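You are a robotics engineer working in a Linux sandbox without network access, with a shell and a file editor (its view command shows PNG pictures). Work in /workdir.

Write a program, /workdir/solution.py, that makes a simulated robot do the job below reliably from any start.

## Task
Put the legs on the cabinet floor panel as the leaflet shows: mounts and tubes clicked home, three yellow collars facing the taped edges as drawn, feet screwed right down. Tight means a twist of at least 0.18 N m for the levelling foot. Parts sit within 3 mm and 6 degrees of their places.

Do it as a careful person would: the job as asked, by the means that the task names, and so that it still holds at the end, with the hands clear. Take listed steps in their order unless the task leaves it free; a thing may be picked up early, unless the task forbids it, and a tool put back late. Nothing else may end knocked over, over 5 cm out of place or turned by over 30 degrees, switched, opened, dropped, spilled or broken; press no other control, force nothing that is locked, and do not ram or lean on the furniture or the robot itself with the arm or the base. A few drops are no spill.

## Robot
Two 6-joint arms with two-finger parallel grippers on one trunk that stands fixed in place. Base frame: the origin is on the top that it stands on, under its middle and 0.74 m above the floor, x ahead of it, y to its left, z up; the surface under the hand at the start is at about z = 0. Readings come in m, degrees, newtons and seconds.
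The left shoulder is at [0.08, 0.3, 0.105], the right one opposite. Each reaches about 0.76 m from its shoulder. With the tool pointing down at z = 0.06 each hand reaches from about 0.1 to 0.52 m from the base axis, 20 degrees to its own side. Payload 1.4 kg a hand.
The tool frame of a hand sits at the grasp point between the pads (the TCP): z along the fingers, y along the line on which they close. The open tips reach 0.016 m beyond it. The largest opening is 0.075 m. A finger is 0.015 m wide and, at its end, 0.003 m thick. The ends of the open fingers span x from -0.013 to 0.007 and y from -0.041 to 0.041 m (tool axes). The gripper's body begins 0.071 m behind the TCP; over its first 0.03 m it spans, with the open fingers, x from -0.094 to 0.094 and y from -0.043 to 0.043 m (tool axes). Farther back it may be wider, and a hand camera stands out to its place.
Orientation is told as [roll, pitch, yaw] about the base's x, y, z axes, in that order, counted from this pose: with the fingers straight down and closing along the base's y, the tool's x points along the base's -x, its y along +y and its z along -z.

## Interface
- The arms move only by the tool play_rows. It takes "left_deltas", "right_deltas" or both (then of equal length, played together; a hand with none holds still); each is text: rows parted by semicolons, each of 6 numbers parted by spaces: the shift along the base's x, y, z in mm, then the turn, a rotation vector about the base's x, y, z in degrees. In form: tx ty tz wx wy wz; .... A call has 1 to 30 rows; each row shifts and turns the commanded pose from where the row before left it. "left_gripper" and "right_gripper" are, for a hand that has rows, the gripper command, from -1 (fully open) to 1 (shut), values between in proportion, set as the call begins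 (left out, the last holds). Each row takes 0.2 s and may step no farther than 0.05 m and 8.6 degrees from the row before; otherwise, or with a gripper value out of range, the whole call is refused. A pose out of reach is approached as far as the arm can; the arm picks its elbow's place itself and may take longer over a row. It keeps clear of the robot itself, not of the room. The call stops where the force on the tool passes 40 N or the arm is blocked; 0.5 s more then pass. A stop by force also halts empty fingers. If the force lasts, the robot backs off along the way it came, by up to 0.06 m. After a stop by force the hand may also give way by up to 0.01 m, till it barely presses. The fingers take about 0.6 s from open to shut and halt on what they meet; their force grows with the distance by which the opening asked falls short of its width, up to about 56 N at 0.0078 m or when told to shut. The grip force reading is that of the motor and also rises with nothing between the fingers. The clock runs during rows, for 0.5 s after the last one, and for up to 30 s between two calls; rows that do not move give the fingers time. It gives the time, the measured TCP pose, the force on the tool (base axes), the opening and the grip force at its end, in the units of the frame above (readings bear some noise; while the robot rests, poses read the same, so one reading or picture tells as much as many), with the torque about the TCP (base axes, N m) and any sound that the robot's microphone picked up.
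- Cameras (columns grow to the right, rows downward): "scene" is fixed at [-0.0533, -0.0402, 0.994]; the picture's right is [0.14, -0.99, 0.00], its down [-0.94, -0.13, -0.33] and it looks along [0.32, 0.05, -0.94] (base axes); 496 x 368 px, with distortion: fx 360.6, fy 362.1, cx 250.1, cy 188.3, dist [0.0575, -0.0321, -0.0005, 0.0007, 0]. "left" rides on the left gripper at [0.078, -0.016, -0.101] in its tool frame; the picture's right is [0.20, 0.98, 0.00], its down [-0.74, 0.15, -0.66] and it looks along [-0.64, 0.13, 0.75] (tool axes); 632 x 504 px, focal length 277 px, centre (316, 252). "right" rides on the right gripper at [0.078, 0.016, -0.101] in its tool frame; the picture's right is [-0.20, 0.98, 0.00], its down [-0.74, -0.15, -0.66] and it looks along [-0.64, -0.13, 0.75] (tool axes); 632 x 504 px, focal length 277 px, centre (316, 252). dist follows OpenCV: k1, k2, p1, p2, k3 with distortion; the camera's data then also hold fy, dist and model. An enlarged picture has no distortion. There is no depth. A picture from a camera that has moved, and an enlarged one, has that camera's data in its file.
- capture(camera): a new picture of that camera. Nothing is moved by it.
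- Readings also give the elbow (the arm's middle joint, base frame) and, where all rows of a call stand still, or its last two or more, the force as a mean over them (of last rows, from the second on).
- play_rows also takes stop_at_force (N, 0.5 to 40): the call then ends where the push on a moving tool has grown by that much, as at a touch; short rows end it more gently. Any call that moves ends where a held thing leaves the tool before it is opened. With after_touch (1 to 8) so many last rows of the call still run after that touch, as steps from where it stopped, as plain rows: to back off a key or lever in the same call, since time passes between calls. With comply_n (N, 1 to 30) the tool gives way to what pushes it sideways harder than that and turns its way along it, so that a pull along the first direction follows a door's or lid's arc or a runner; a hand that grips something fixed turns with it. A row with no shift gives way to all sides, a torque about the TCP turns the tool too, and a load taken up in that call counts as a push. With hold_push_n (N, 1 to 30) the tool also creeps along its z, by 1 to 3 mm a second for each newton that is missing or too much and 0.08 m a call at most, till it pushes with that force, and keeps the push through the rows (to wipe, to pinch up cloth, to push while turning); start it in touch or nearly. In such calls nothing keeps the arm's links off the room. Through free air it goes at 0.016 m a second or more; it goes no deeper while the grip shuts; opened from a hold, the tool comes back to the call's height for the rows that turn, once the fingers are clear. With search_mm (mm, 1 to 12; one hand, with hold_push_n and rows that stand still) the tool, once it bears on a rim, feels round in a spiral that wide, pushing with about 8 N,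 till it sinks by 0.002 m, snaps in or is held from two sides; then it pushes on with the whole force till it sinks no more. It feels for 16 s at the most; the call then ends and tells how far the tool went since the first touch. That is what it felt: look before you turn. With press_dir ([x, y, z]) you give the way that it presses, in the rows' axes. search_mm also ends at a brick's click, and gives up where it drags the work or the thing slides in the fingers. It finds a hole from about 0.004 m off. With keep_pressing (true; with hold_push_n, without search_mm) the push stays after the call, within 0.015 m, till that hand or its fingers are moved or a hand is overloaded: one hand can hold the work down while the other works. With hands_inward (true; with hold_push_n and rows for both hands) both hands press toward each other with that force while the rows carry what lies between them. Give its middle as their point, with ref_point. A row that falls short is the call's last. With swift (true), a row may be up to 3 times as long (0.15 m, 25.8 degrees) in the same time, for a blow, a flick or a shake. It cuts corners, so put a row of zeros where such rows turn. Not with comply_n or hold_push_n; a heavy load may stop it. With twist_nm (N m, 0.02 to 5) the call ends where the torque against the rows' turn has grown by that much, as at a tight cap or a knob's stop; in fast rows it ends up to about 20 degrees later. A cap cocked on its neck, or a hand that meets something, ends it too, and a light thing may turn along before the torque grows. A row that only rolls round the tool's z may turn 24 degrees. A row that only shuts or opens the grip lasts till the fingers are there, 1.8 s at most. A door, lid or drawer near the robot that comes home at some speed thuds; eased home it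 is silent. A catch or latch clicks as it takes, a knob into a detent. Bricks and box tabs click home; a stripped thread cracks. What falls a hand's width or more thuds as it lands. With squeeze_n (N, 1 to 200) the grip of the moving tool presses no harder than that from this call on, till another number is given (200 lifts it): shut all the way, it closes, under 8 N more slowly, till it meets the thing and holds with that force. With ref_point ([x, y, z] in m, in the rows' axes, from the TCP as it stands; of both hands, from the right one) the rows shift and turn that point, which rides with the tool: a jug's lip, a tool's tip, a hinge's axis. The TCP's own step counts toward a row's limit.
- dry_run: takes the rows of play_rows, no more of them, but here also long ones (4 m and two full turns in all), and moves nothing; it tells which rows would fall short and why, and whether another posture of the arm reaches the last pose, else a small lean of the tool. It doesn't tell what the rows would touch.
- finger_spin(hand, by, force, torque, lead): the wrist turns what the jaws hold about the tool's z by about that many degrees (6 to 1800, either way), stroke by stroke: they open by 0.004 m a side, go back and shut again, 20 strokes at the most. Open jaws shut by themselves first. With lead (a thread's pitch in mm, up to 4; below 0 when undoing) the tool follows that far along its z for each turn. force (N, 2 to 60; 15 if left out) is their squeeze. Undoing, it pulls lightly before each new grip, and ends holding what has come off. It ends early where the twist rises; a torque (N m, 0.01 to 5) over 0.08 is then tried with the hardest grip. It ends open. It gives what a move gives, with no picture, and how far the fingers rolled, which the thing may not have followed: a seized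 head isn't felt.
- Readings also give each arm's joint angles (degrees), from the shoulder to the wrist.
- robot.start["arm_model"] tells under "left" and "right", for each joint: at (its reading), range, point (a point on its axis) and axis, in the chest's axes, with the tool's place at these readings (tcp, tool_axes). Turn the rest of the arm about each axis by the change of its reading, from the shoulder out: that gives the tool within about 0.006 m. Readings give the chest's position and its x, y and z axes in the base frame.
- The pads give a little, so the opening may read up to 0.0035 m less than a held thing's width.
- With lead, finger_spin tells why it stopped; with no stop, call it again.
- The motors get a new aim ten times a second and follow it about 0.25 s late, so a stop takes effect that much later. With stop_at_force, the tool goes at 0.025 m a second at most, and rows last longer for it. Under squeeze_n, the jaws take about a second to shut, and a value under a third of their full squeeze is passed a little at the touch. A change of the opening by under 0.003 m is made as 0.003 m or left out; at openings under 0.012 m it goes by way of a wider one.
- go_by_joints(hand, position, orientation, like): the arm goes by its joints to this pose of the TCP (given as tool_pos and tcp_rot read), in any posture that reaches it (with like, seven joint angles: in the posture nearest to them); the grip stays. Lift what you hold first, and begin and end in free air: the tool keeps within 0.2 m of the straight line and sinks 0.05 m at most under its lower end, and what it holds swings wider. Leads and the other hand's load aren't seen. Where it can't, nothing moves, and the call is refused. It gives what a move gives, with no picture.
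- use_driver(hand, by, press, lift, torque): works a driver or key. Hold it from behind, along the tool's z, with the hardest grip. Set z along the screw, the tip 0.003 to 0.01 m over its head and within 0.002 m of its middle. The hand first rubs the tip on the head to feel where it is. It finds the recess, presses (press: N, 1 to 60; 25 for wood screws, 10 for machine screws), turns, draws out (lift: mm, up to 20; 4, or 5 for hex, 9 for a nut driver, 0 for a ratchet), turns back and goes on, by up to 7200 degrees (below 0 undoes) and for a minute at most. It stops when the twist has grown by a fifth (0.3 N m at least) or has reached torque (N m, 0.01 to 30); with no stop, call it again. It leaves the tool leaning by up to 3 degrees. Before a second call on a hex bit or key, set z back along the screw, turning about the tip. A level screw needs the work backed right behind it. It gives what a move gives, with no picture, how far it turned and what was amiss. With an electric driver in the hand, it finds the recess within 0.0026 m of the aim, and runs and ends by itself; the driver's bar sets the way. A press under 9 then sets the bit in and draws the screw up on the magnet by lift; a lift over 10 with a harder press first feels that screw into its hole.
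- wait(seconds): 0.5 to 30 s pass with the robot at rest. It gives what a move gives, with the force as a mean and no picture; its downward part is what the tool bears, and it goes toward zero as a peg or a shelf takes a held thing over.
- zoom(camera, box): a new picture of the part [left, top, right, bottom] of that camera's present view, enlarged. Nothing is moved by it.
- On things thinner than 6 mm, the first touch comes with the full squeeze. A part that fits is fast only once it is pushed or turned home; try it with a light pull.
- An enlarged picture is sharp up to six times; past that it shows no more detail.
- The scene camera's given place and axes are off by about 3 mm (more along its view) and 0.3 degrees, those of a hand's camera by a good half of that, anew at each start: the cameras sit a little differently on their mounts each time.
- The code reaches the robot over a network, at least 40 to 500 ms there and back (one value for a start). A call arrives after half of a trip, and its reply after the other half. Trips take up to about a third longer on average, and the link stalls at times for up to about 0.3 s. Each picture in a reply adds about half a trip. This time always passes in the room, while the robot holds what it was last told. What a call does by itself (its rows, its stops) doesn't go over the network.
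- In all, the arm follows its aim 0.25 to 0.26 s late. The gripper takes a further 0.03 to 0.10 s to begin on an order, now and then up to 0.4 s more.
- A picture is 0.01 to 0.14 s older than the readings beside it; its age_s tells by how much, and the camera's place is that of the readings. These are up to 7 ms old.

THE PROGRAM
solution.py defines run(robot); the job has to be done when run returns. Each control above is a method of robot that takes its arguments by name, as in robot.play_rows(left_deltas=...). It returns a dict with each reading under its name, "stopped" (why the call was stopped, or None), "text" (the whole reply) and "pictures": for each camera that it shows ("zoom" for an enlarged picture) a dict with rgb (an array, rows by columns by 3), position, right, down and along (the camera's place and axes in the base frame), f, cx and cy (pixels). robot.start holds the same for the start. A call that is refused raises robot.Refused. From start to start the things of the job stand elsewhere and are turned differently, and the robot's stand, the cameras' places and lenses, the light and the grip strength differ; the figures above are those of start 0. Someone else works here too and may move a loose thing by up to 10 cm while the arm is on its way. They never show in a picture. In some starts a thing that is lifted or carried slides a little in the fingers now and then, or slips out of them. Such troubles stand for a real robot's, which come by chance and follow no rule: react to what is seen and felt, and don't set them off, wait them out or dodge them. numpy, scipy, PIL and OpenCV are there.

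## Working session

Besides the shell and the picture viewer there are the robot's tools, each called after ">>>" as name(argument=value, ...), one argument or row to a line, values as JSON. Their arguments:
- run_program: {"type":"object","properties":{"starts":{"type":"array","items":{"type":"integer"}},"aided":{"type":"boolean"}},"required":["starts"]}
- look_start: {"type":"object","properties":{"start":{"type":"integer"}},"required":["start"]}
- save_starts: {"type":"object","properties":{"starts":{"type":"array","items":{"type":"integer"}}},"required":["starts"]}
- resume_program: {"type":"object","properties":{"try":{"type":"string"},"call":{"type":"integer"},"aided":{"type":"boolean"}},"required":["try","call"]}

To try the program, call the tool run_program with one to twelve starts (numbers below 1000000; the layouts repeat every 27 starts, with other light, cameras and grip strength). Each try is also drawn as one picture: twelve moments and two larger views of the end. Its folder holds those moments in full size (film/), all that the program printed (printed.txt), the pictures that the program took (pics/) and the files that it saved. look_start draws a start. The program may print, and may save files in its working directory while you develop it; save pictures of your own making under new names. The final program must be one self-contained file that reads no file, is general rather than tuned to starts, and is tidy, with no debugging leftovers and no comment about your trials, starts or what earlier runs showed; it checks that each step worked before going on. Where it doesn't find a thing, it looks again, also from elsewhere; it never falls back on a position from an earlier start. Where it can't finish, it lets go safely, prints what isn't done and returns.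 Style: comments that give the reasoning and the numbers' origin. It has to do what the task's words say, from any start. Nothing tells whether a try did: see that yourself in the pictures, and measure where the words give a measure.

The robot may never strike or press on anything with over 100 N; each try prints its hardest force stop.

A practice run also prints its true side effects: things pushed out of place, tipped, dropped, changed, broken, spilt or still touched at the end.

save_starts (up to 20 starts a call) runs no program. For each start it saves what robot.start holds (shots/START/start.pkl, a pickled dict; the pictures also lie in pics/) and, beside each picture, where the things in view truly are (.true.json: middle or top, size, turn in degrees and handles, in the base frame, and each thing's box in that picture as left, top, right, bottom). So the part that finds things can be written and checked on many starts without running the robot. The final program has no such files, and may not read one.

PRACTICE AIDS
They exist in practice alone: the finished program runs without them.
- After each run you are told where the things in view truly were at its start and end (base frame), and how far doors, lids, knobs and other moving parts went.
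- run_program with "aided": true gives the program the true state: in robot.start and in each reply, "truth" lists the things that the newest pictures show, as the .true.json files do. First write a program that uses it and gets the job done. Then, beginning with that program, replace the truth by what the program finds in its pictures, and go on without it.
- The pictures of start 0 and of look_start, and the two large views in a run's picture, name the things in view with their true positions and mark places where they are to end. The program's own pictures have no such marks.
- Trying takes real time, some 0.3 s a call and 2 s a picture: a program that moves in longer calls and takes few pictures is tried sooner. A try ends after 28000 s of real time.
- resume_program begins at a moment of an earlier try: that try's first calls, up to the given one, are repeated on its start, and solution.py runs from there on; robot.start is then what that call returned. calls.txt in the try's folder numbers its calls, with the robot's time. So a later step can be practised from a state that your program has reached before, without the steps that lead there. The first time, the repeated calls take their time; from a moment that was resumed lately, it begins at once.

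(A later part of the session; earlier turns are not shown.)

>>> run_program(
  starts=[32,40,41,31,33,37,38,42,43,44],
)

```text
start 32: the program ran to its end; ended at 2549 s after 1383 calls; force stops 0; side effects: none; picture: runs/057_start32/film.png
truly, at the start (base frame, m): cabinet floor panel middle [0.328, 0.134, 0.009], turned -87.0 degrees; plinth collar middle [0.396, 0.338, 0.012], turned -83.0 degrees; plinth collar middle [0.404, 0.451, 0.012], turned -116.0 degrees; plinth collar middle [0.486, 0.338, 0.012], turned -31.0 degrees; leg mount middle [0.179, 0.347, 0.018], turned -104.0 degrees; leg tube middle [0.389, -0.049, 0.052], turned -94.0 degrees; levelling foot middle [0.13, -0.02, 0.021], turned -111.0 degrees; leg mount middle [0.229, 0.444, 0.018], turned -99.0 degrees; leg tube middle [0.389, -0.128, 0.052], turned -87.0 degrees; levelling foot middle [0.209, -0.168, 0.021], turned -94.0 degrees; leg mount middle [0.287, 0.355, 0.018], turned -100.0 degrees; leg tube middle [0.459, -0.062, 0.052], turned -90.0 degrees; levelling foot middle [0.291, -0.055, 0.021], turned -86.0 degrees; leg mount middle [0.321, 0.448, 0.018], turned -88.0 degrees; leg tube middle [0.454, -0.126, 0.052], turned -102.0 degrees; levelling foot middle [0.288, -0.137, 0.021], turned -83.0 degrees
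truly, at the end (base frame, m): cabinet floor panel middle [0.328, 0.135, 0.009], turned -87.0 degrees; plinth collar middle [0.239, 0.038, 0.096], turned -87.0 degrees; plinth collar middle [0.422, 0.041, 0.096], turned 3.0 degrees; plinth collar middle [0.23, 0.222, 0.096], turned -88.0 degrees; leg mount middle [0.236, 0.222, 0.027], turned -178.0 degrees; leg tube middle [0.236, 0.222, 0.074], turned -72.0 degrees; levelling foot middle [0.236, 0.222, 0.121], turned -61.0 degrees; leg mount middle [0.246, 0.038, 0.027], turned 93.0 degrees; leg tube middle [0.246, 0.038, 0.074], turned -71.0 degrees; levelling foot middle [0.412, 0.231, 0.121], turned -24.0 degrees; leg mount middle [0.422, 0.047, 0.027], turned -177.0 degrees; leg tube middle [0.422, 0.047, 0.074], turned -66.0 degrees; levelling foot middle [0.246, 0.038, 0.121], turned -113.0 degrees; leg mount middle [0.412, 0.231, 0.027], turned -177.0 degrees; leg tube middle [0.412, 0.231, 0.074], turned -176.0 degrees; levelling foot middle [0.422, 0.047, 0.121], turned -43.0 degrees
Looking again: stopped in row 4 (left hand): the held thing left the tool; the commanded pose is now the measured one.
Looking again: a mount isn't where it was.
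Looking again: stopped in row 4 (right hand): the held thing left the tool; the commanded pose is now the measured one.
Looking again: there is no tube within reach.
Looking again: a foot isn't where it was.
Done: four legs are clicked home, with their collars and tight feet.

start 40: the program ran to its end; ended at 1943 s after 1110 calls; force stops 0; side effects: none; picture: runs/057_start40/film.png
truly, at the start (base frame, m): cabinet floor panel middle [0.282, 0.062, 0.009], turned -90.0 degrees; plinth collar middle [0.469, 0.144, 0.012], turned -69.0 degrees; plinth collar middle [0.462, 0.335, 0.012], turned -71.0 degrees; plinth collar middle [0.56, 0.249, 0.012], turned 16.0 degrees; leg mount middle [0.094, 0.154, 0.018], turned -75.0 degrees; leg tube middle [0.381, -0.147, 0.052], turned -71.0 degrees; levelling foot middle [0.138, -0.14, 0.021], turned -78.0 degrees; leg mount middle [0.155, 0.301, 0.018], turned -87.0 degrees; leg tube middle [0.39, -0.258, 0.052], turned -92.0 degrees; levelling foot middle [0.228, -0.228, 0.021], turned -59.0 degrees; leg mount middle [0.3, 0.251, 0.018], turned -91.0 degrees; leg tube middle [0.459, -0.143, 0.052], turned -62.0 degrees; levelling foot middle [0.308, -0.134, 0.021], turned -87.0 degrees; leg mount middle [0.261, 0.346, 0.018], turned -101.0 degrees; leg tube middle [0.498, -0.215, 0.052], turned -74.0 degrees; levelling foot middle [0.311, -0.241, 0.021], turned -86.0 degrees
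truly, at the end (base frame, m): cabinet floor panel middle [0.282, 0.063, 0.009], turned -90.0 degrees; plinth collar middle [0.189, -0.03, 0.096], turned -89.0 degrees; plinth collar middle [0.186, 0.154, 0.096], turned -90.0 degrees; plinth collar middle [0.371, -0.036, 0.096], turned 1.0 degrees; leg mount middle [0.196, -0.03, 0.027], turned -90.0 degrees; leg tube middle [0.196, -0.03, 0.074], turned -12.0 degrees; levelling foot middle [0.194, 0.154, 0.121], turned -39.0 degrees; leg mount middle [0.194, 0.154, 0.027], turned -90.0 degrees; leg tube middle [0.37, 0.156, 0.074], turned -176.0 degrees; levelling foot middle [0.372, -0.028, 0.121], turned -20.0 degrees; leg mount middle [0.372, -0.028, 0.027], turned -90.0 degrees; leg tube middle [0.372, -0.028, 0.074], turned -52.0 degrees; levelling foot middle [0.37, 0.156, 0.121], turned -32.0 degrees; leg mount middle [0.37, 0.156, 0.027], turned -90.0 degrees; leg tube middle [0.194, 0.154, 0.074], turned -16.0 degrees; levelling foot middle [0.196, -0.03, 0.121], turned -79.0 degrees
Looking again: stopped in row 5 (right hand): the held thing left the tool; the commanded pose is now the measured one.
Looking again: stopped in row 6 (left hand): the held thing left the tool; the commanded pose is now the measured one.
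Done: four legs are clicked home, with their collars and tight feet.

start 41: the program ran to its end; ended at 1889 s after 1130 calls; force stops 0; side effects: none; picture: runs/057_start41/film.png
truly, at the start (base frame, m): cabinet floor panel middle [0.356, 0.054, 0.009], turned -93.0 degrees; plinth collar middle [0.419, 0.237, 0.012], turned -57.0 degrees; plinth collar middle [0.4, 0.355, 0.012], turned -84.0 degrees; plinth collar middle [0.497, 0.241, 0.012], turned -1.0 degrees; leg mount middle [0.151, 0.188, 0.018], turned -73.0 degrees; leg tube middle [0.372, -0.145, 0.052], turned -89.0 degrees; levelling foot middle [0.092, -0.094, 0.021], turned -71.0 degrees; leg mount middle [0.165, 0.286, 0.018], turned -80.0 degrees; leg tube middle [0.382, -0.24, 0.052], turned -98.0 degrees; levelling foot middle [0.201, -0.225, 0.021], turned -55.0 degrees; leg mount middle [0.263, 0.247, 0.018], turned -82.0 degrees; leg tube middle [0.432, -0.129, 0.052], turned -96.0 degrees; levelling foot middle [0.306, -0.147, 0.021], turned -95.0 degrees; leg mount middle [0.312, 0.352, 0.018], turned -78.0 degrees; leg tube middle [0.465, -0.246, 0.052], turned -67.0 degrees; levelling foot middle [0.306, -0.237, 0.021], turned -98.0 degrees
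truly, at the end (base frame, m): cabinet floor panel middle [0.355, 0.054, 0.009], turned -92.0 degrees; plinth collar middle [0.258, -0.033, 0.096], turned -92.0 degrees; plinth collar middle [0.439, -0.048, 0.096], turned -4.0 degrees; plinth collar middle [0.265, 0.15, 0.096], turned -93.0 degrees; leg mount middle [0.448, 0.143, 0.027], turned -92.0 degrees; leg tube middle [0.448, 0.143, 0.074], turned -38.0 degrees; levelling foot middle [0.272, 0.15, 0.121], turned -23.0 degrees; leg mount middle [0.272, 0.15, 0.027], turned -92.0 degrees; leg tube middle [0.272, 0.15, 0.074], turned -41.0 degrees; levelling foot middle [0.264, -0.034, 0.121], turned -11.0 degrees; leg mount middle [0.264, -0.034, 0.027], turned 178.0 degrees; leg tube middle [0.44, -0.041, 0.074], turned -82.0 degrees; levelling foot middle [0.448, 0.143, 0.121], turned -80.0 degrees; leg mount middle [0.44, -0.041, 0.027], turned 87.0 degrees; leg tube middle [0.264, -0.034, 0.074], turned -29.0 degrees; levelling foot middle [0.44, -0.041, 0.121], turned -65.0 degrees
Done: four legs are clicked home, with their collars and tight feet.

start 31: the program ran to its end; ended at 1741 s after 1119 calls; force stops 0; side effects: none; picture: runs/057_start31/film.png
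truly, at the start (base frame, m): cabinet floor panel middle [0.358, 0.057, 0.009], turned -92.0 degrees; plinth collar middle [0.398, 0.238, 0.012], turned -86.0 degrees; plinth collar middle [0.368, 0.332, 0.012], turned -118.0 degrees; plinth collar middle [0.469, 0.322, 0.012], turned -10.0 degrees; leg mount middle [0.148, 0.173, 0.018], turned -97.0 degrees; leg tube middle [0.374, -0.155, 0.052], turned -99.0 degrees; levelling foot middle [0.209, -0.153, 0.021], turned -118.0 degrees; leg mount middle [0.182, 0.263, 0.018], turned -110.0 degrees; leg tube middle [0.387, -0.243, 0.052], turned -75.0 degrees; levelling foot middle [0.115, -0.162, 0.021], turned -56.0 degrees; leg mount middle [0.291, 0.253, 0.018], turned -82.0 degrees; leg tube middle [0.47, -0.137, 0.052], turned -124.0 degrees; levelling foot middle [0.295, -0.133, 0.021], turned -80.0 degrees; leg mount middle [0.25, 0.353, 0.018], turned -80.0 degrees; leg tube middle [0.519, -0.218, 0.052], turned -112.0 degrees; levelling foot middle [0.25, -0.244, 0.021], turned -94.0 degrees
truly, at the end (base frame, m): cabinet floor panel middle [0.358, 0.058, 0.009], turned -92.0 degrees; plinth collar middle [0.268, 0.154, 0.096], turned -92.0 degrees; plinth collar middle [0.26, -0.031, 0.096], turned -93.0 degrees; plinth collar middle [0.443, -0.044, 0.096], turned -2.0 degrees; leg mount middle [0.45, 0.147, 0.027], turned -92.0 degrees; leg tube middle [0.45, 0.147, 0.074], turned -48.0 degrees; levelling foot middle [0.274, 0.153, 0.121], turned -63.0 degrees; leg mount middle [0.274, 0.153, 0.027], turned -92.0 degrees; leg tube middle [0.268, -0.031, 0.074], turned -31.0 degrees; levelling foot middle [0.268, -0.031, 0.121], turned -50.0 degrees; leg mount middle [0.268, -0.031, 0.027],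 turned 178.0 degrees; leg tube middle [0.444, -0.037, 0.074], turned -106.0 degrees; levelling foot middle [0.45, 0.147, 0.121], turned -78.0 degrees; leg mount middle [0.444, -0.037, 0.027], turned 178.0 degrees; leg tube middle [0.274, 0.153, 0.074], turned -55.0 degrees; levelling foot middle [0.444, -0.037, 0.121], turned -47.0 degrees
Looking again: a foot isn't where it was.
Done: four legs are clicked home, with their collars and tight feet.

start 33: the program ran to its end; ended at 2283 s after 1163 calls; force stops 0; side effects: none; picture: runs/057_start33/film.png
truly, at the start (base frame, m): cabinet floor panel middle [0.304, 0.038, 0.009], turned -94.0 degrees; plinth collar middle [0.421, 0.222, 0.012], turned -88.0 degrees; plinth collar middle [0.352, 0.355, 0.012], turned -91.0 degrees; plinth collar middle [0.484, 0.212, 0.012], turned 1.0 degrees; leg mount middle [0.156, 0.236, 0.018], turned -93.0 degrees; leg tube middle [0.397, -0.156, 0.052], turned -86.0 degrees; levelling foot middle [0.189, -0.153, 0.021], turned -82.0 degrees; leg mount middle [0.163, 0.331, 0.018], turned -94.0 degrees; leg tube middle [0.392, -0.234, 0.052], turned -85.0 degrees; levelling foot middle [0.229, -0.271, 0.021], turned -101.0 degrees; leg mount middle [0.282, 0.242, 0.018], turned -112.0 degrees; leg tube middle [0.492, -0.144, 0.052], turned -92.0 degrees; levelling foot middle [0.298, -0.153, 0.021], turned -92.0 degrees; leg mount middle [0.248, 0.328, 0.018], turned -88.0 degrees; leg tube middle [0.499, -0.221, 0.052], turned -84.0 degrees; levelling foot middle [0.316, -0.255, 0.021], turned -61.0 degrees
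truly, at the end (base frame, m): cabinet floor panel middle [0.304, 0.038, 0.009], turned -94.0 degrees; plinth collar middle [0.217, 0.137, 0.096], turned -94.0 degrees; plinth collar middle [0.385, -0.067, 0.096], turned -5.0 degrees; plinth collar middle [0.203, -0.047, 0.096], turned -94.0 degrees; leg mount middle [0.21, -0.047, 0.027], turned 176.0 degrees; leg tube middle [0.385, -0.061, 0.074], turned -96.0 degrees; levelling foot middle [0.224, 0.136, 0.121], turned -68.0 degrees; leg mount middle [0.224, 0.136, 0.027], turned 175.0 degrees; leg tube middle [0.21, -0.047, 0.074], turned -41.0 degrees; levelling foot middle [0.21, -0.047, 0.121], turned -98.0 degrees; leg mount middle [0.385, -0.061, 0.027], turned 176.0 degrees; leg tube middle [0.224, 0.136, 0.074], turned -48.0 degrees; levelling foot middle [0.399, 0.123, 0.121], turned -37.0 degrees; leg mount middle [0.399, 0.123, 0.027], turned -95.0 degrees; leg tube middle [0.399, 0.123, 0.074], turned 55.0 degrees; levelling foot middle [0.385, -0.061, 0.121], turned -93.0 degrees
Looking again: stopped in row 4 (right hand): the held thing left the tool; the commanded pose is now the measured one.
Done: four legs are clicked home, with their collars and tight feet.

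start 37: the program ran to its end; ended at 2203 s after 1129 calls; force stops 0; side effects: none; picture: runs/057_start37/film.png
truly, at the start (base frame, m): cabinet floor panel middle [0.336, 0.05, 0.009], turned -95.0 degrees; plinth collar middle [0.418, 0.248, 0.012], turned -93.0 degrees; plinth collar middle [0.42, 0.323, 0.012], turned -128.0 degrees; plinth collar middle [0.492, 0.264, 0.012], turned -4.0 degrees; leg mount middle [0.173, 0.256, 0.018], turned -93.0 degrees; leg tube middle [0.383, -0.158, 0.052], turned -99.0 degrees; levelling foot middle [0.11, -0.122, 0.021], turned -73.0 degrees; leg mount middle [0.158, 0.337, 0.018], turned -91.0 degrees; leg tube middle [0.376, -0.249, 0.053], turned -90.0 degrees; levelling foot middle [0.205, -0.179, 0.021], turned -77.0 degrees; leg mount middle [0.292, 0.251, 0.018], turned -96.0 degrees; leg tube middle [0.495, -0.144, 0.052], turned -75.0 degrees; levelling foot middle [0.291, -0.151, 0.021], turned -97.0 degrees; leg mount middle [0.281, 0.333, 0.018], turned -101.0 degrees; leg tube middle [0.491, -0.236, 0.052], turned -68.0 degrees; levelling foot middle [0.257, -0.262, 0.021], turned -90.0 degrees
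truly, at the end (base frame, m): cabinet floor panel middle [0.335, 0.052, 0.009], turned -95.0 degrees; plinth collar middle [0.233, -0.032, 0.096], turned -92.0 degrees; plinth collar middle [0.25, 0.151, 0.096], turned -95.0 degrees; plinth collar middle [0.415, -0.055, 0.096], turned -5.0 degrees; leg mount middle [0.241, -0.033, 0.027], turned 176.0 degrees; leg tube middle [0.432, 0.136, 0.074], turned -18.0 degrees; levelling foot middle [0.256, 0.151, 0.121], turned -26.0 degrees; leg mount middle [0.416, -0.047, 0.027], turned 175.0 degrees; leg tube middle [0.241, -0.033, 0.074], turned -39.0 degrees; levelling foot middle [0.432, 0.136, 0.121], turned -21.0 degrees; leg mount middle [0.256, 0.151, 0.027], turned -95.0 degrees; leg tube middle [0.256, 0.151, 0.074], turned -28.0 degrees; levelling foot middle [0.241, -0.033, 0.121], turned -72.0 degrees; leg mount middle [0.432, 0.136, 0.027], turned -96.0 degrees; leg tube middle [0.416, -0.047, 0.074], turned -38.0 degrees; levelling foot middle [0.416, -0.047, 0.121], turned -43.0 degrees
Done: four legs are clicked home, with their collars and tight feet.

start 38: the program ran to its end; ended at 1548 s after 1020 calls; force stops 0; side effects: none; picture: runs/057_start38/film.png
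truly, at the start (base frame, m): cabinet floor panel middle [0.288, 0.131, 0.009], turned -90.0 degrees; plinth collar middle [0.391, 0.344, 0.012], turned -68.0 degrees; plinth collar middle [0.479, 0.439, 0.012], turned -132.0 degrees; plinth collar middle [0.488, 0.32, 0.012], turned -17.0 degrees; leg mount middle [0.168, 0.323, 0.018], turned -83.0 degrees; leg tube middle [0.381, -0.041, 0.052], turned -98.0 degrees; levelling foot middle [0.084, 0.054, 0.021], turned -86.0 degrees; leg mount middle [0.202, 0.435, 0.018], turned -119.0 degrees; leg tube middle [0.38, -0.109, 0.052], turned -108.0 degrees; levelling foot middle [0.165, -0.108, 0.021], turned -63.0 degrees; leg mount middle [0.304, 0.321, 0.018], turned -63.0 degrees; leg tube middle [0.474, 0.011, 0.052], turned -115.0 degrees; levelling foot middle [0.279, -0.052, 0.021], turned -86.0 degrees; leg mount middle [0.325, 0.43, 0.018], turned -82.0 degrees; leg tube middle [0.473, -0.151, 0.052], turned -81.0 degrees; levelling foot middle [0.261, -0.134, 0.021], turned -104.0 degrees
truly, at the end (base frame, m): cabinet floor panel middle [0.288, 0.131, 0.009], turned -90.0 degrees; plinth collar middle [0.194, 0.039, 0.096], turned -90.0 degrees; plinth collar middle [0.193, 0.223, 0.096], turned -91.0 degrees; plinth collar middle [0.377, 0.033, 0.096], turned -1.0 degrees; leg mount middle [0.2, 0.223, 0.027], turned -91.0 degrees; leg tube middle [0.2, 0.223, 0.074], turned -54.0 degrees; levelling foot middle [0.377, 0.039, 0.121], turned 18.0 degrees; leg mount middle [0.377, 0.039, 0.027], turned 90.0 degrees; leg tube middle [0.201, 0.039, 0.074], turned -110.0 degrees; levelling foot middle [0.376, 0.223, 0.121], turned -1.0 degrees; leg mount middle [0.376, 0.223, 0.027], turned -90.0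 degrees; leg tube middle [0.376, 0.223, 0.074], turned -65.0 degrees; levelling foot middle [0.201, 0.039, 0.121], turned -58.0 degrees; leg mount middle [0.201, 0.039, 0.027], turned -180.0 degrees; leg tube middle [0.377, 0.039, 0.074], turned -51.0 degrees; levelling foot middle [0.2, 0.223, 0.121], turned -63.0 degrees
Done: four legs are clicked home, with their collars and tight feet.

start 42: the program ran to its end; ended at 1639 s after 1060 calls; force stops 0; side effects: none; picture: runs/057_start42/film.png
truly, at the start (base frame, m): cabinet floor panel middle [0.336, 0.147, 0.009], turned -86.0 degrees; plinth collar middle [0.423, 0.35, 0.012], turned -86.0 degrees; plinth collar middle [0.386, 0.446, 0.012], turned -78.0 degrees; plinth collar middle [0.488, 0.335, 0.012], turned 8.0 degrees; leg mount middle [0.142, 0.216, 0.018], turned -110.0 degrees; leg tube middle [0.383, -0.043, 0.052], turned -93.0 degrees; levelling foot middle [0.176, -0.04, 0.021], turned -90.0 degrees; leg mount middle [0.198, 0.343, 0.018], turned -101.0 degrees; leg tube middle [0.382, -0.162, 0.052], turned -98.0 degrees; levelling foot middle [0.192, -0.17, 0.021], turned -73.0 degrees; leg mount middle [0.305, 0.336, 0.018], turned -83.0 degrees; leg tube middle [0.481, -0.034, 0.052], turned -82.0 degrees; levelling foot middle [0.264, -0.052, 0.021], turned -106.0 degrees; leg mount middle [0.263, 0.441, 0.018], turned -77.0 degrees; leg tube middle [0.489, -0.146, 0.052], turned -98.0 degrees; levelling foot middle [0.285, -0.156, 0.021], turned -79.0 degrees
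truly, at the end (base frame, m): cabinet floor panel middle [0.336, 0.147, 0.009], turned -86.0 degrees; plinth collar middle [0.248, 0.049, 0.096], turned -87.0 degrees; plinth collar middle [0.237, 0.233, 0.096], turned -87.0 degrees; plinth collar middle [0.431, 0.054, 0.096], turned 4.0 degrees; leg mount middle [0.419, 0.245, 0.027], turned -86.0 degrees; leg tube middle [0.243, 0.233, 0.074], turned -78.0 degrees; levelling foot middle [0.419, 0.245, 0.121], turned -19.0 degrees; leg mount middle [0.243, 0.233, 0.027], turned -176.0 degrees; leg tube middle [0.255, 0.05, 0.074], turned -60.0 degrees; levelling foot middle [0.243, 0.233, 0.121], turned -21.0 degrees; leg mount middle [0.255, 0.05, 0.027], turned -176.0 degrees; leg tube middle [0.419, 0.245, 0.074], turned -46.0 degrees; levelling foot middle [0.255, 0.05, 0.121], turned -113.0 degrees; leg mount middle [0.431, 0.061, 0.027], turned -176.0 degrees; leg tube middle [0.431, 0.061, 0.074], turned -79.0 degrees; levelling foot middle [0.431, 0.061, 0.121], turned -49.0 degrees
Done: four legs are clicked home, with their collars and tight feet.

start 43: the program ran to its end; ended at 1566 s after 1002 calls; force stops 0; side effects: none; picture: runs/057_start43/film.png
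truly, at the start (base frame, m): cabinet floor panel middle [0.273, 0.045, 0.009], turned -95.0 degrees; plinth collar middle [0.469, 0.148, 0.012], turned -102.0 degrees; plinth collar middle [0.38, 0.241, 0.012], turned -93.0 degrees; plinth collar middle [0.517, 0.271, 0.012], turned -6.0 degrees; leg mount middle [0.19, 0.255, 0.018], turned -91.0 degrees; leg tube middle [0.499, -0.041, 0.052], turned -113.0 degrees; levelling foot middle [0.227, -0.152, 0.021], turned -90.0 degrees; leg mount middle [0.162, 0.344, 0.018], turned -93.0 degrees; leg tube middle [0.382, -0.216, 0.052], turned -83.0 degrees; levelling foot middle [0.229, -0.273, 0.021], turned -92.0 degrees; leg mount middle [0.291, 0.248, 0.018], turned -77.0 degrees; leg tube middle [0.478, -0.146, 0.052], turned -93.0 degrees; levelling foot middle [0.325, -0.144, 0.021], turned -98.0 degrees; leg mount middle [0.248, 0.347, 0.018], turned -67.0 degrees; leg tube middle [0.464, -0.253, 0.052], turned -126.0 degrees; levelling foot middle [0.306, -0.25, 0.021], turned -73.0 degrees
truly, at the end (base frame, m): cabinet floor panel middle [0.273, 0.045, 0.009], turned -95.0 degrees; plinth collar middle [0.173, -0.038, 0.096], turned -95.0 degrees; plinth collar middle [0.188, 0.145, 0.096], turned -95.0 degrees; plinth collar middle [0.353, -0.061, 0.096], turned -5.0 degrees; leg mount middle [0.178, -0.039, 0.027], turned 175.0 degrees; leg tube middle [0.369, 0.129, 0.074], turned -97.0 degrees; levelling foot middle [0.369, 0.129, 0.121], turned -73.0 degrees; leg mount middle [0.194, 0.144, 0.027], turned -95.0 degrees; leg tube middle [0.178, -0.039, 0.074], turned -23.0 degrees; levelling foot middle [0.178, -0.039, 0.121], turned -101.0 degrees; leg mount middle [0.354, -0.054, 0.027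], turned -95.0 degrees; leg tube middle [0.354, -0.054, 0.074], turned -77.0 degrees; levelling foot middle [0.194, 0.144, 0.121], turned -91.0 degrees; leg mount middle [0.369, 0.129, 0.027], turned -95.0 degrees; leg tube middle [0.194, 0.144, 0.074], turned -25.0 degrees; levelling foot middle [0.354, -0.054, 0.121], turned -124.0 degrees
Done: four legs are clicked home, with their collars and tight feet.

start 44: the program ran to its end; ended at 1578 s after 1026 calls; force stops 0; side effects: none; picture: runs/057_start44/film.png
truly, at the start (base frame, m): cabinet floor panel middle [0.355, 0.054, 0.009], turned -90.0 degrees; plinth collar middle [0.411, 0.243, 0.012], turned -75.0 degrees; plinth collar middle [0.449, 0.34, 0.012], turned -115.0 degrees; plinth collar middle [0.486, 0.247, 0.012], turned 7.0 degrees; leg mount middle [0.085, 0.149, 0.018], turned -50.0 degrees; leg tube middle [0.372, -0.132, 0.052], turned -103.0 degrees; levelling foot middle [0.161, -0.026, 0.021], turned -105.0 degrees; leg mount middle [0.193, 0.259, 0.018], turned -92.0 degrees; leg tube middle [0.389, -0.209, 0.052], turned -118.0 degrees; levelling foot middle [0.207, -0.133, 0.021], turned -91.0 degrees; leg mount middle [0.315, 0.24, 0.018], turned -92.0 degrees; leg tube middle [0.482, -0.155, 0.052], turned -68.0 degrees; levelling foot middle [0.285, -0.132, 0.021], turned -92.0 degrees; leg mount middle [0.325, 0.349, 0.018], turned -93.0 degrees; leg tube middle [0.493, -0.24, 0.052], turned -78.0 degrees; levelling foot middle [0.271, -0.214, 0.021], turned -98.0 degrees
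truly, at the end (base frame, m): cabinet floor panel middle [0.355, 0.054, 0.009], turned -90.0 degrees; plinth collar middle [0.261, -0.037, 0.096], turned -90.0 degrees; plinth collar middle [0.262, 0.147, 0.096], turned -91.0 degrees; plinth collar middle [0.443, -0.046, 0.096], turned 1.0 degrees; leg mount middle [0.268, 0.147, 0.027], turned -1.0 degrees; leg tube middle [0.444, 0.146, 0.074], turned -82.0 degrees; levelling foot middle [0.268, 0.147, 0.121], turned -9.0 degrees; leg mount middle [0.267, -0.037, 0.027], turned -179.0 degrees; leg tube middle [0.267, -0.037, 0.074], turned -80.0 degrees; levelling foot middle [0.443, -0.038, 0.121], turned -98.0 degrees; leg mount middle [0.444, 0.146, 0.027], turned -91.0 degrees; leg tube middle [0.443, -0.038, 0.074], turned -61.0 degrees; levelling foot middle [0.444, 0.146, 0.121], turned -67.0 degrees; leg mount middle [0.443, -0.038, 0.027], turned 90.0 degrees; leg tube middle [0.268, 0.147, 0.074], turned -31.0 degrees; levelling foot middle [0.267, -0.037, 0.121], turned -87.0 degrees
Done: four legs are clicked home, with their collars and tight feet.
```

```bash
cd /workdir; ls -d runs/05[7-9]*; cat pops.sh; for r in runs/057_*; do echo "== $r snaps $(grep -o 'heard : .*' $r/log.txt | grep -o snap | wc -l) pops $(grep -o 'heard : .*' $r/log.txt | grep -o 'pop' | wc -l) other: $(grep -o 'heard : .*' $r/log.txt | grep -v 'snap\|pop' | sort | uniq -c | tr '\n' ';') settle $(grep -c settle $r/log.txt)"; grep "TROUBLE\|^end\|held up\|panel again" $r/log.txt | cut -c1-150; done
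```

```text
runs/057_start31
runs/057_start32
runs/057_start33
runs/057_start37
runs/057_start38
runs/057_start40
runs/057_start41
runs/057_start42
runs/057_start43
runs/057_start44
# context of each pop
for f in "$@"; do echo "=== $f"; grep -v "panel\|true\|fitted" $f/log.txt | grep -B${B:-4} -A1 "heard : .*pop" | sed 's/  */ /g' | cut -c1-120 | head -${H:-60}; done
== runs/057_start31 snaps 8 pops 0 other:  settle 18
   panel again [361.14  55.7   17.96] -1.6 0.98
TROUBLE a foot isn't where it was
   panel again [360.81  56.09  17.52] -1.5 0.79
end 1119 cpu 119 real 3412
== runs/057_start32 snaps 8 pops 0 other:  settle 11
   panel again [330.12 135.77  18.58] 2.4 0.95
TROUBLE stopped in row 4 (left hand): the held thing left the tool; the commanded pose is now the measured one
   panel again [329.76 135.27  18.54] 2.2 0.96
TROUBLE a mount isn't where it was
   panel again [329.6  134.81  18.44] 2.3 0.98
TROUBLE stopped in row 4 (right hand): the held thing left the tool; the commanded pose is now the measured one
   panel again [329.67 134.69  18.38] 2.3 0.97
TROUBLE there is no tube within reach
   panel again [329.35 135.04  18.29] 2.4 0.94
TROUBLE a foot isn't where it was
   panel again [329.5  135.31  18.44] 2.2 0.78
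end 1383 cpu 258 real 4392
== runs/057_start33 snaps 8 pops 0 other:  settle 11
   panel again [304.97  35.59  18.27] -4.3 0.96
TROUBLE stopped in row 4 (right hand): the held thing left the tool; the commanded pose is now the measured one
   panel again [304.95  36.15  18.11] -4.3 0.92
end 1163 cpu 211 real 4171
== runs/057_start37 snaps 9 pops 1 other:  settle 12
   panel again [336.6   50.54  18.18] -5.3 0.96
end 1129 cpu 138 real 4134
== runs/057_start38 snaps 8 pops 0 other:  settle 3
   panel again [289.99 129.48  17.37] 0.6 0.99
end 1020 cpu 97 real 3141
== runs/057_start40 snaps 8 pops 0 other:  settle 10
   panel again [286.12  60.37  18.74] 0.6 0.9
TROUBLE stopped in row 5 (right hand): the held thing left the tool; the commanded pose is now the measured one
   panel again [286.05  60.84  18.51] 0.9 0.84
TROUBLE stopped in row 6 (left hand): the held thing left the tool; the commanded pose is now the measured one
   panel again [285.9   60.18  17.88] 0.9 0.89
end 1110 cpu 137 real 3651
== runs/057_start41 snaps 8 pops 0 other:  settle 24
   panel again [358.58  53.14  19.2 ] -2.8 0.92
end 1130 cpu 111 real 3623
== runs/057_start42 snaps 8 pops 0 other:  settle 9
   panel again [339.81 145.63  17.58] 4.7 1.0
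end 1060 cpu 102 real 3429
== runs/057_start43 snaps 8 pops 0 other:  settle 10
   panel again [275.36  44.55  18.72] -4.6 0.93
end 1002 cpu 113 real 3250
== runs/057_start44 snaps 8 pops 0 other:  settle 16
   panel again [358.13  54.29  17.94] 0.3 0.95
end 1026 cpu 93 real 3313
```

View /workdir/runs/057_start32/film.png

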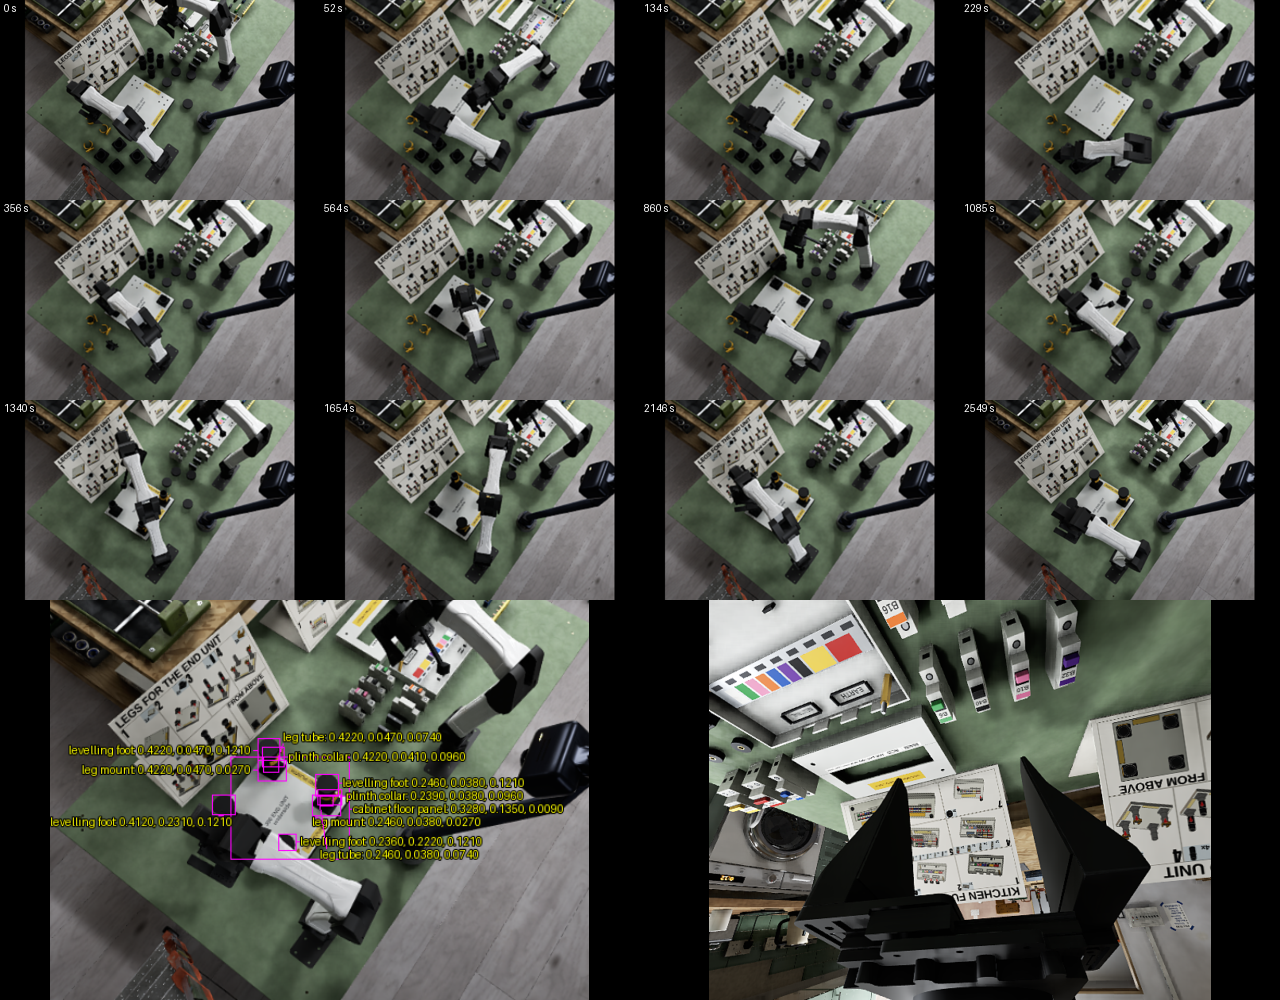

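```bash
cd /workdir && grep -v "rival\|settle\|press\|   turn\|true" runs/057_start32/log.txt | sed -n '1,140p' | cut -c1-330
```

```text
@ 0 cpu 0 real 0
   found [319.93 120.89  18.  ] 0.0
cal left [0.7  0.46 1.55 0.33 0.73 0.65 0.77] [-1.81  1.4  -1.81] panel [328.59 134.14  18.  ] 2.3 stand [13.66  8.1  -4.14] [ 0.41 -1.44  0.  ]
cal right [0.5  0.59 1.07 1.04 0.4  0.51 0.65 0.46] [ 0.65  1.46 -0.85] panel [328.59 134.14  18.  ] 2.3 stand [-17.02  -0.27  -1.14] [-0.11 -0.71 -0.33]
   panel again [330.12 135.77  18.58] 2.4 0.95
survey 15 15 0.512 [('c', 490, 344, 0), ('c', 404, 339, 0), ('c', 415, 449, -2), ('m', 232, 447, -1), ('m', 180, 350, -1), ('m', 289, 356, -1), ('f', 128, -19, 0), ('t', 387, -49, 0), ('f', 206, -167, -1), ('f', 288, -55, -1), ('t', 387, -129, -1), ('m', 326, 451, -3), ('f', 285, -136, -1), ('t', 458, -62, -1), ('t', 453, -127, 
MOVE mount 2 left 0.1 [288.57 356.18  -1.38] lean 0 t 98.2 plans 0 (0, 0) goal [244.35  38.69   9.  ] 0
   loose 0.98 0.23 [-0.28  1.83  1.21] -0.0
   grip 0.0436 [2.7 1.4 2.7] [-0.29 -0.46 -0.06]
   ! 76 stopped : stopped in row 4 (left hand): the held thing left the tool; the commanded pose is now the measured one
TROUBLE stopped in row 4 (left hand): the held thing left the tool; the commanded pose is now the measured one
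@ 76 cpu 20 real 249
   panel again [329.76 135.27  18.54] 2.2 0.96
   kept mount [325.69 451.39  -2.61]
survey 15 15 0.512 [('c', 405, 339, -1), ('c', 492, 344, 0), ('c', 414, 449, -2), ('f', 285, -136, -1), ('m', 180, 351, -2), ('f', 128, -19, 1), ('f', 206, -167, 0), ('t', 387, -49, 0), ('m', 232, 448, -1), ('t', 388, -127, -1), ('f', 289, -54, -1), ('t', 457, -62, 0), ('t', 453, -125, -1), ('m', 326, 451, -3), ('m', 309, 405, 3
MOVE mount 3 left 0.3 [180.2  351.19  -1.88] lean 0 t 179.5 plans 0 (0, 0) goal [238.23 223.76   9.  ] 0
   loose 1.0 0.22 [-0.54  2.15  2.09] -0.6
   grip 0.0432 [-0.1 -0.4  2.1] [-0.3   0.59 -0.06]
   held 1.0 0.16 [ 1.11  0.25 -1.25] [ 0.07 -0.66 -0.19] y 0.3
   panel 0.91 0.75 [-0.3  -0.01  0.11] 0.1
   aim (0, 0) [ 0.17  0.39 11.45]
   sunk 19 [-0.4   0.18  0.79] [ 1.  -0.4  9.1]
   ! 127 heard : snap
   home -0.0 [ 2.9 -3.5  7.8] 1
@ 129 cpu 38 real 413
MOVE mount 2 left 1.2 [231.73 448.19  -0.9 ] lean 20 t 248.8 plans 0 (0, 0) goal [245.46  39.91   9.  ] 0
   loose 0.99 0.22 [-1.65  1.63  2.13] -0.3
   grip 0.0432 [-0.3  0.7 -0.6] [-0.76  0.31  0.39]
   held 0.89 0.15 [-0.14  0.2  -1.2 ] [ 0.   -1.13  0.28] y 0.15
   panel 1.0 0.4 [ 0.17 -2.3  -0.5 ] 0.05
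   aim (0, 0) [-0.11 -0.16 11.11]
   sunk 19 [-0.4   0.5   0.97] [ 0.  -0.3  7.4]
   ! 159 heard : snap
   home -0.7 [-2.7  1.6  6.3] 2
@ 161 cpu 43 real 512
MOVE mount 1 left 4.1 [325.69 451.39  -2.61] lean 20 t 306.7 plans 0 (0, 0) goal [413.78 228.8    9.  ] 0
   loose 0.63 0.14 [-1.44  1.53  2.83] -2.3
   grip 0.0436 [-0.5  1.  -0.5] [-1.76 -0.36 -0.49]
   held 0.99 0.16 [-4.74  0.06  0.65] [ 0.03 -1.    0.46] y -0.01
   panel 1.0 0.41 [-0.97  2.22 -0.43] -0.36
   aim (0, 0) [-0.63  0.05 10.98]
   sunk 19 [ 0.8  -0.08  1.3 ] [-0.5 -0.9  3.5]
   ! 192 heard : snap
   home -1.5 [-1.8  1.5  7.6] 3
@ 194 cpu 46 real 606
MOVE mount None left 1.3 [309.15 405.03  39.36] lean 162 t 360.1 plans 0 (180, 0) goal [318.36  66.59  50.91] 110
   loose 0.22 0.18 [  0.69 -12.43  -2.65] 1.7
TROUBLE a mount isn't where it was
@ 201 cpu 49 real 624
   panel again [329.6  134.81  18.44] 2.3 0.98
survey 12 12 0.512 [('c', 405, 339, 0), ('c', 491, 344, 0), ('c', 414, 449, -1), ('f', 285, -136, -1), ('f', 206, -167, -1), ('f', 129, -19, 0), ('t', 388, -48, -1), ('t', 387, -128, 0), ('f', 288, -54, 0), ('t', 459, -62, -1), ('t', 452, -126, -1), ('m', 314, 365, 31, (106, 0), 93)]
MOVE mount None left 3.8 [314.27 365.42  31.44] lean 108 t 403.8 plans 0 (106, 0) goal [124.85 187.91  31.32] 106
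   loose 0.99 0.22 [-0.78  1.31  0.17] -0.8
   grip 0.0569 [ 2.1 -0.1  1. ] [-1.36 -0.86  0.89]
   held 0.92 0.13 [-0.55  0.13 -0.57] [ 0.08  0.71 -0.04] y 0.11
survey 12 12 0.512 [('c', 404, 339, 0), ('c', 491, 343, 0), ('c', 414, 448, -1), ('f', 285, -136, -1), ('f', 206, -167, 0), ('f', 128, -19, 0), ('t', 387, -49, -1), ('t', 387, -128, 0), ('f', 289, -54, -1), ('t', 458, -62, -1), ('t', 453, -125, -1), ('m', 126, 187, 31, (106, 0), -40)]
@ 273 cpu 88 real 859
MOVE mount None left 0.9 [126.28 186.99  30.73] lean 81 t 504.6 plans 0 (106, 0) goal [323.53 101.3   28.78] 35
   loose 0.95 0.2 [-0.36  0.14  0.33] -0.5
   grip 0.0569 [-0.2  0.7  0. ] [ 1.2  -0.91  0.78]
   held 0.93 0.11 [ 0.21  0.06 -1.43] [-0.06 -0.02 -0.03] y 0.02
   ! 292 left hand out of reach, approached as far as the arm can : row 1 (row 1: the arm can't take that pose from this posture; short by 0.0 m and 3.0 degrees)
survey 12 12 0.512 [('c', 404, 339, -1), ('c', 491, 344, 0), ('c', 415, 449, -2), ('f', 128, -19, 0), ('f', 206, -167, -1), ('t', 388, -49, -1), ('t', 387, -128, 0), ('f', 286, -136, -1), ('f', 289, -54, -1), ('t', 458, -62, -1), ('t', 455, -124, -3), ('m', 329, 97, 17)]
@ 314 cpu 96 real 979
MOVE mount 0 left 0.2 [328.96  97.19  17.38] lean 8 t 586.2 plans 0 (0, 0) goal [421.25  46.44   9.  ] 0
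   loose 0.96 0.22 [-0.29 -0.94 -0.72] -0.1
   grip 0.0432 [-0.5 -0.5  1.2] [ 0.32 -0.27  0.57]
   held 0.93 0.16 [-0.48  0.07 -1.4 ] [-0.08 -0.53 -0.37] y 0.04
   panel 1.0 0.37 [-1.26  0.61 -0.43] 0.11
   aim (0, 0) [ 0.35 -0.37 11.78]
   sunk 19 [ 0.9  -0.15  0.53] [ 2.5 -3.7  5.2]
   ! 343 heard : snap
   home -2.6 [ 1.4 -0.2  7.1] 4
@ 345 cpu 99 real 1060
MOVE tube 3 left 0.7 [388.01 -48.71  -0.99] lean 20 t 654.1 plans 0 (0, 0) goal [236.36 223.44  22.  ] 0
   loose 0.85 0.17 [ 0.53 -0.92 -2.73] 0.5
   grip 0.0335 [ 0.  -0.7  1.4] [ 0.26 -0.97 -0.4 ]
   held 1.0 0.14 [-0.33  0.06 -0.57] [-0.09 -1.41 -0.29] y 0.08
   panel 0.91 1.44 [1.18 0.4  0.96] -0.19
   aim (0, 0) [ 1.5  -0.6  25.76]
   sunk 34 [0.41 0.13 0.51] [-0.6  0.5  6.6]
   ! 376 heard : snap
   home 0.3 [-0.7  0.7  6.2] 5
@ 378 cpu 105 real 1161
MOVE tube 2 right 1.4 [ 455.41 -124.28   -2.94] lean 20 t 613.2 plans 0 (0, 0) goal [244.7   39.97  22.  ] 0
   loose 0.96 0.19 [-3.57  0.28  1.75] 1.0
   grip 0.0338 [1.7 0.7 1.2] [1.31 0.6  0.24]
   ! 393 stopped : stopped in row 4 (right hand): the held thing left the tool; the commanded pose is now the measured one
TROUBLE stopped in row 4 (right hand): the held thing left the tool; the commanded pose is now the measured one
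@ 393 cpu 110 real 1198
   panel again [329.67 134.69  18.38] 2.3 0.97
   kept tube [457.61 -62.3   -0.58]
survey 9 10 0.512 [('c', 404, 340, 0), ('c', 492, 344, 0), ('c', 414, 449, -1), ('t', 387, -128, -1), ('f', 128, -19, 0), ('f', 206, -167, -1), ('f', 288, -54, 0), ('f', 285, -136, -1), ('t', 458, -62, -1)]
survey 9 10 0.512 [('c', 404, 340, 0), ('c', 490, 344, 1), ('c', 412, 448, 1), ('t', 387, -128, -1), ('f', 128, -19, 0), ('f', 206, -167, -2), ('f', 289, -54, -1), ('f', 285, -136, -1), ('t', 455, -60, -1)]
MOVE tube 2 right 0.5 [ 387.3  -127.63   -0.91] lean 15 t 839.2 plans 0 (0, 0) goal [245.42  39.25  22.  ] 0
   loose 0.84 0.22 [ 0.32 -0.58  0.16] -1.0
   grip 0.0349 [0.4 0.7 0.4] [-0.46  0.15  0.37]
   held 1.0 0.12 [-0.55  0.1  -1.09] [ 0.08 -0.2   0.14] y 0.17
   panel 0.98 1.54 [-0.91 -0.28  0.41] 0.19
   aim (0, 0) [ 1.04  0.84 25.16]
   sunk 29 [1.34 0.81 0.99] [0.7 1.7 2.8]
   ! 479 heard : snap
   home -0.5 [-1.2 -2.7  5.6] 6
@ 481 cpu 134 real 1455
MOVE tube 0 right 1.7 [454.83 -59.76  -1.21] lean 30 t 897.7 plans 0 (0, 0) goal [420.35  46.58  22.  ] 0
   loose 0.72 0.27 [-0.31 -1.11  0.47] -1.1
   grip 0.0338 [0.5 1.4 0.8] [-0.28  1.16 -0.25]
   held 0.9 0.16 [-0.25  0.33  1.25] [ 0.45 -1.29  1.15] y 0.05
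   panel 0.99 0.6 [-1.14  0.87  0.16] -0.33
   aim (0, 0) [ 0.85  0.54 22.37]
   sunk 29 [1.33 0.64 1.19] [3.2 3.  3.6]
   ! 514 heard : snap
   home -0.9 [-2.8 -2.9  2.8] 7
@ 516 cpu 137 real 1548
TROUBLE there is no tube within reach
@ 516 cpu 138 real 1549
   panel again [329.35 135.04  18.29] 2.4 0.94
survey 8 8 0.512 [('c', 404, 339, 0), ('c', 491, 344, 0), ('c', 414, 449, -2), ('f', 289, -54, 0), ('f', 128, -19, 0), ('f', 206, -167, -1), ('f', 286, -136, -1), ('t', 492, -118, 15, (87, 0), 84)]
MOVE tube None left 11.6 [ 492.03 -117.84   14.54] lean 45 t 980.9 plans 0 (87, 0) goal [325.97 214.97  18.  ] 0
   loose 0.9 0.2 [-2.93 -1.55  1.13] 0.7
   grip 0.0349 [-2.5  1.6  4. ] [ 0.9  -1.57  4.67]
   held 1.0 0.15 [-3.32 -0.22 -3.87] [-0.48 -0.71  0.68] y -0.03
survey 8 8 0.512 [('c', 404, 339, 1), ('c', 491, 344, 0), ('c', 414, 449, -2), ('f', 288, -55, 0), ('f', 128, -19, 0), ('f', 206, -167, -1), ('f', 285, -136, -1), ('t', 327, 211, 18)]
@ 591 cpu 187 real 1819
MOVE tube 1 left 0.1 [327.44 211.49  17.97] lean 8 t 1095.9 plans 0 (0, 0) goal [413.38 230.68  22.  ] 0
   loose 0.99 0.19 [ 0.81  0.03 -1.32] 0.9
   grip 0.0342 [-2.5  0.6 -0.1] [-0.4   0.18 -0.47]
   held 0.98 0.11 [ 0.24  0.32 -1.39] [-0.33 -0.19 -0.67] y -0.05
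   panel 1.0 0.73 [1.12 0.5  0.33] -0.31
   aim (0, 0) [ 0.18  0.15 25.44]
   sunk 29 [-0.39  1.27  0.85] [ 3.8 -0.8  5.1]
   ! 624 heard : snap
   home -1.5 [2.6 0.  8. ] 8
@ 626 cpu 190 real 1914
MOVE collar 2 left 0.4 [403.91 339.16   0.76] lean 8 t 1165.7 plans 0 (0, 0) goal [245.4   40.82  84.  ] 0
   loose 0.94 0.32 [-0.12  1.26 -0.3 ] -0.5
   grip 0.0428 [ 0.  -0.1  0.8] [-0.62  0.81  0.77]
   held 1.0 0.22 [ 0.04  0.03 -0.25] [-0.25  0.03 -0.17] y -0.05
   panel 0.96 1.61 [ 0.53 -2.54  0.19] 0.64
   aim (0, 0) [-0.19 -0.09 45.35]
```

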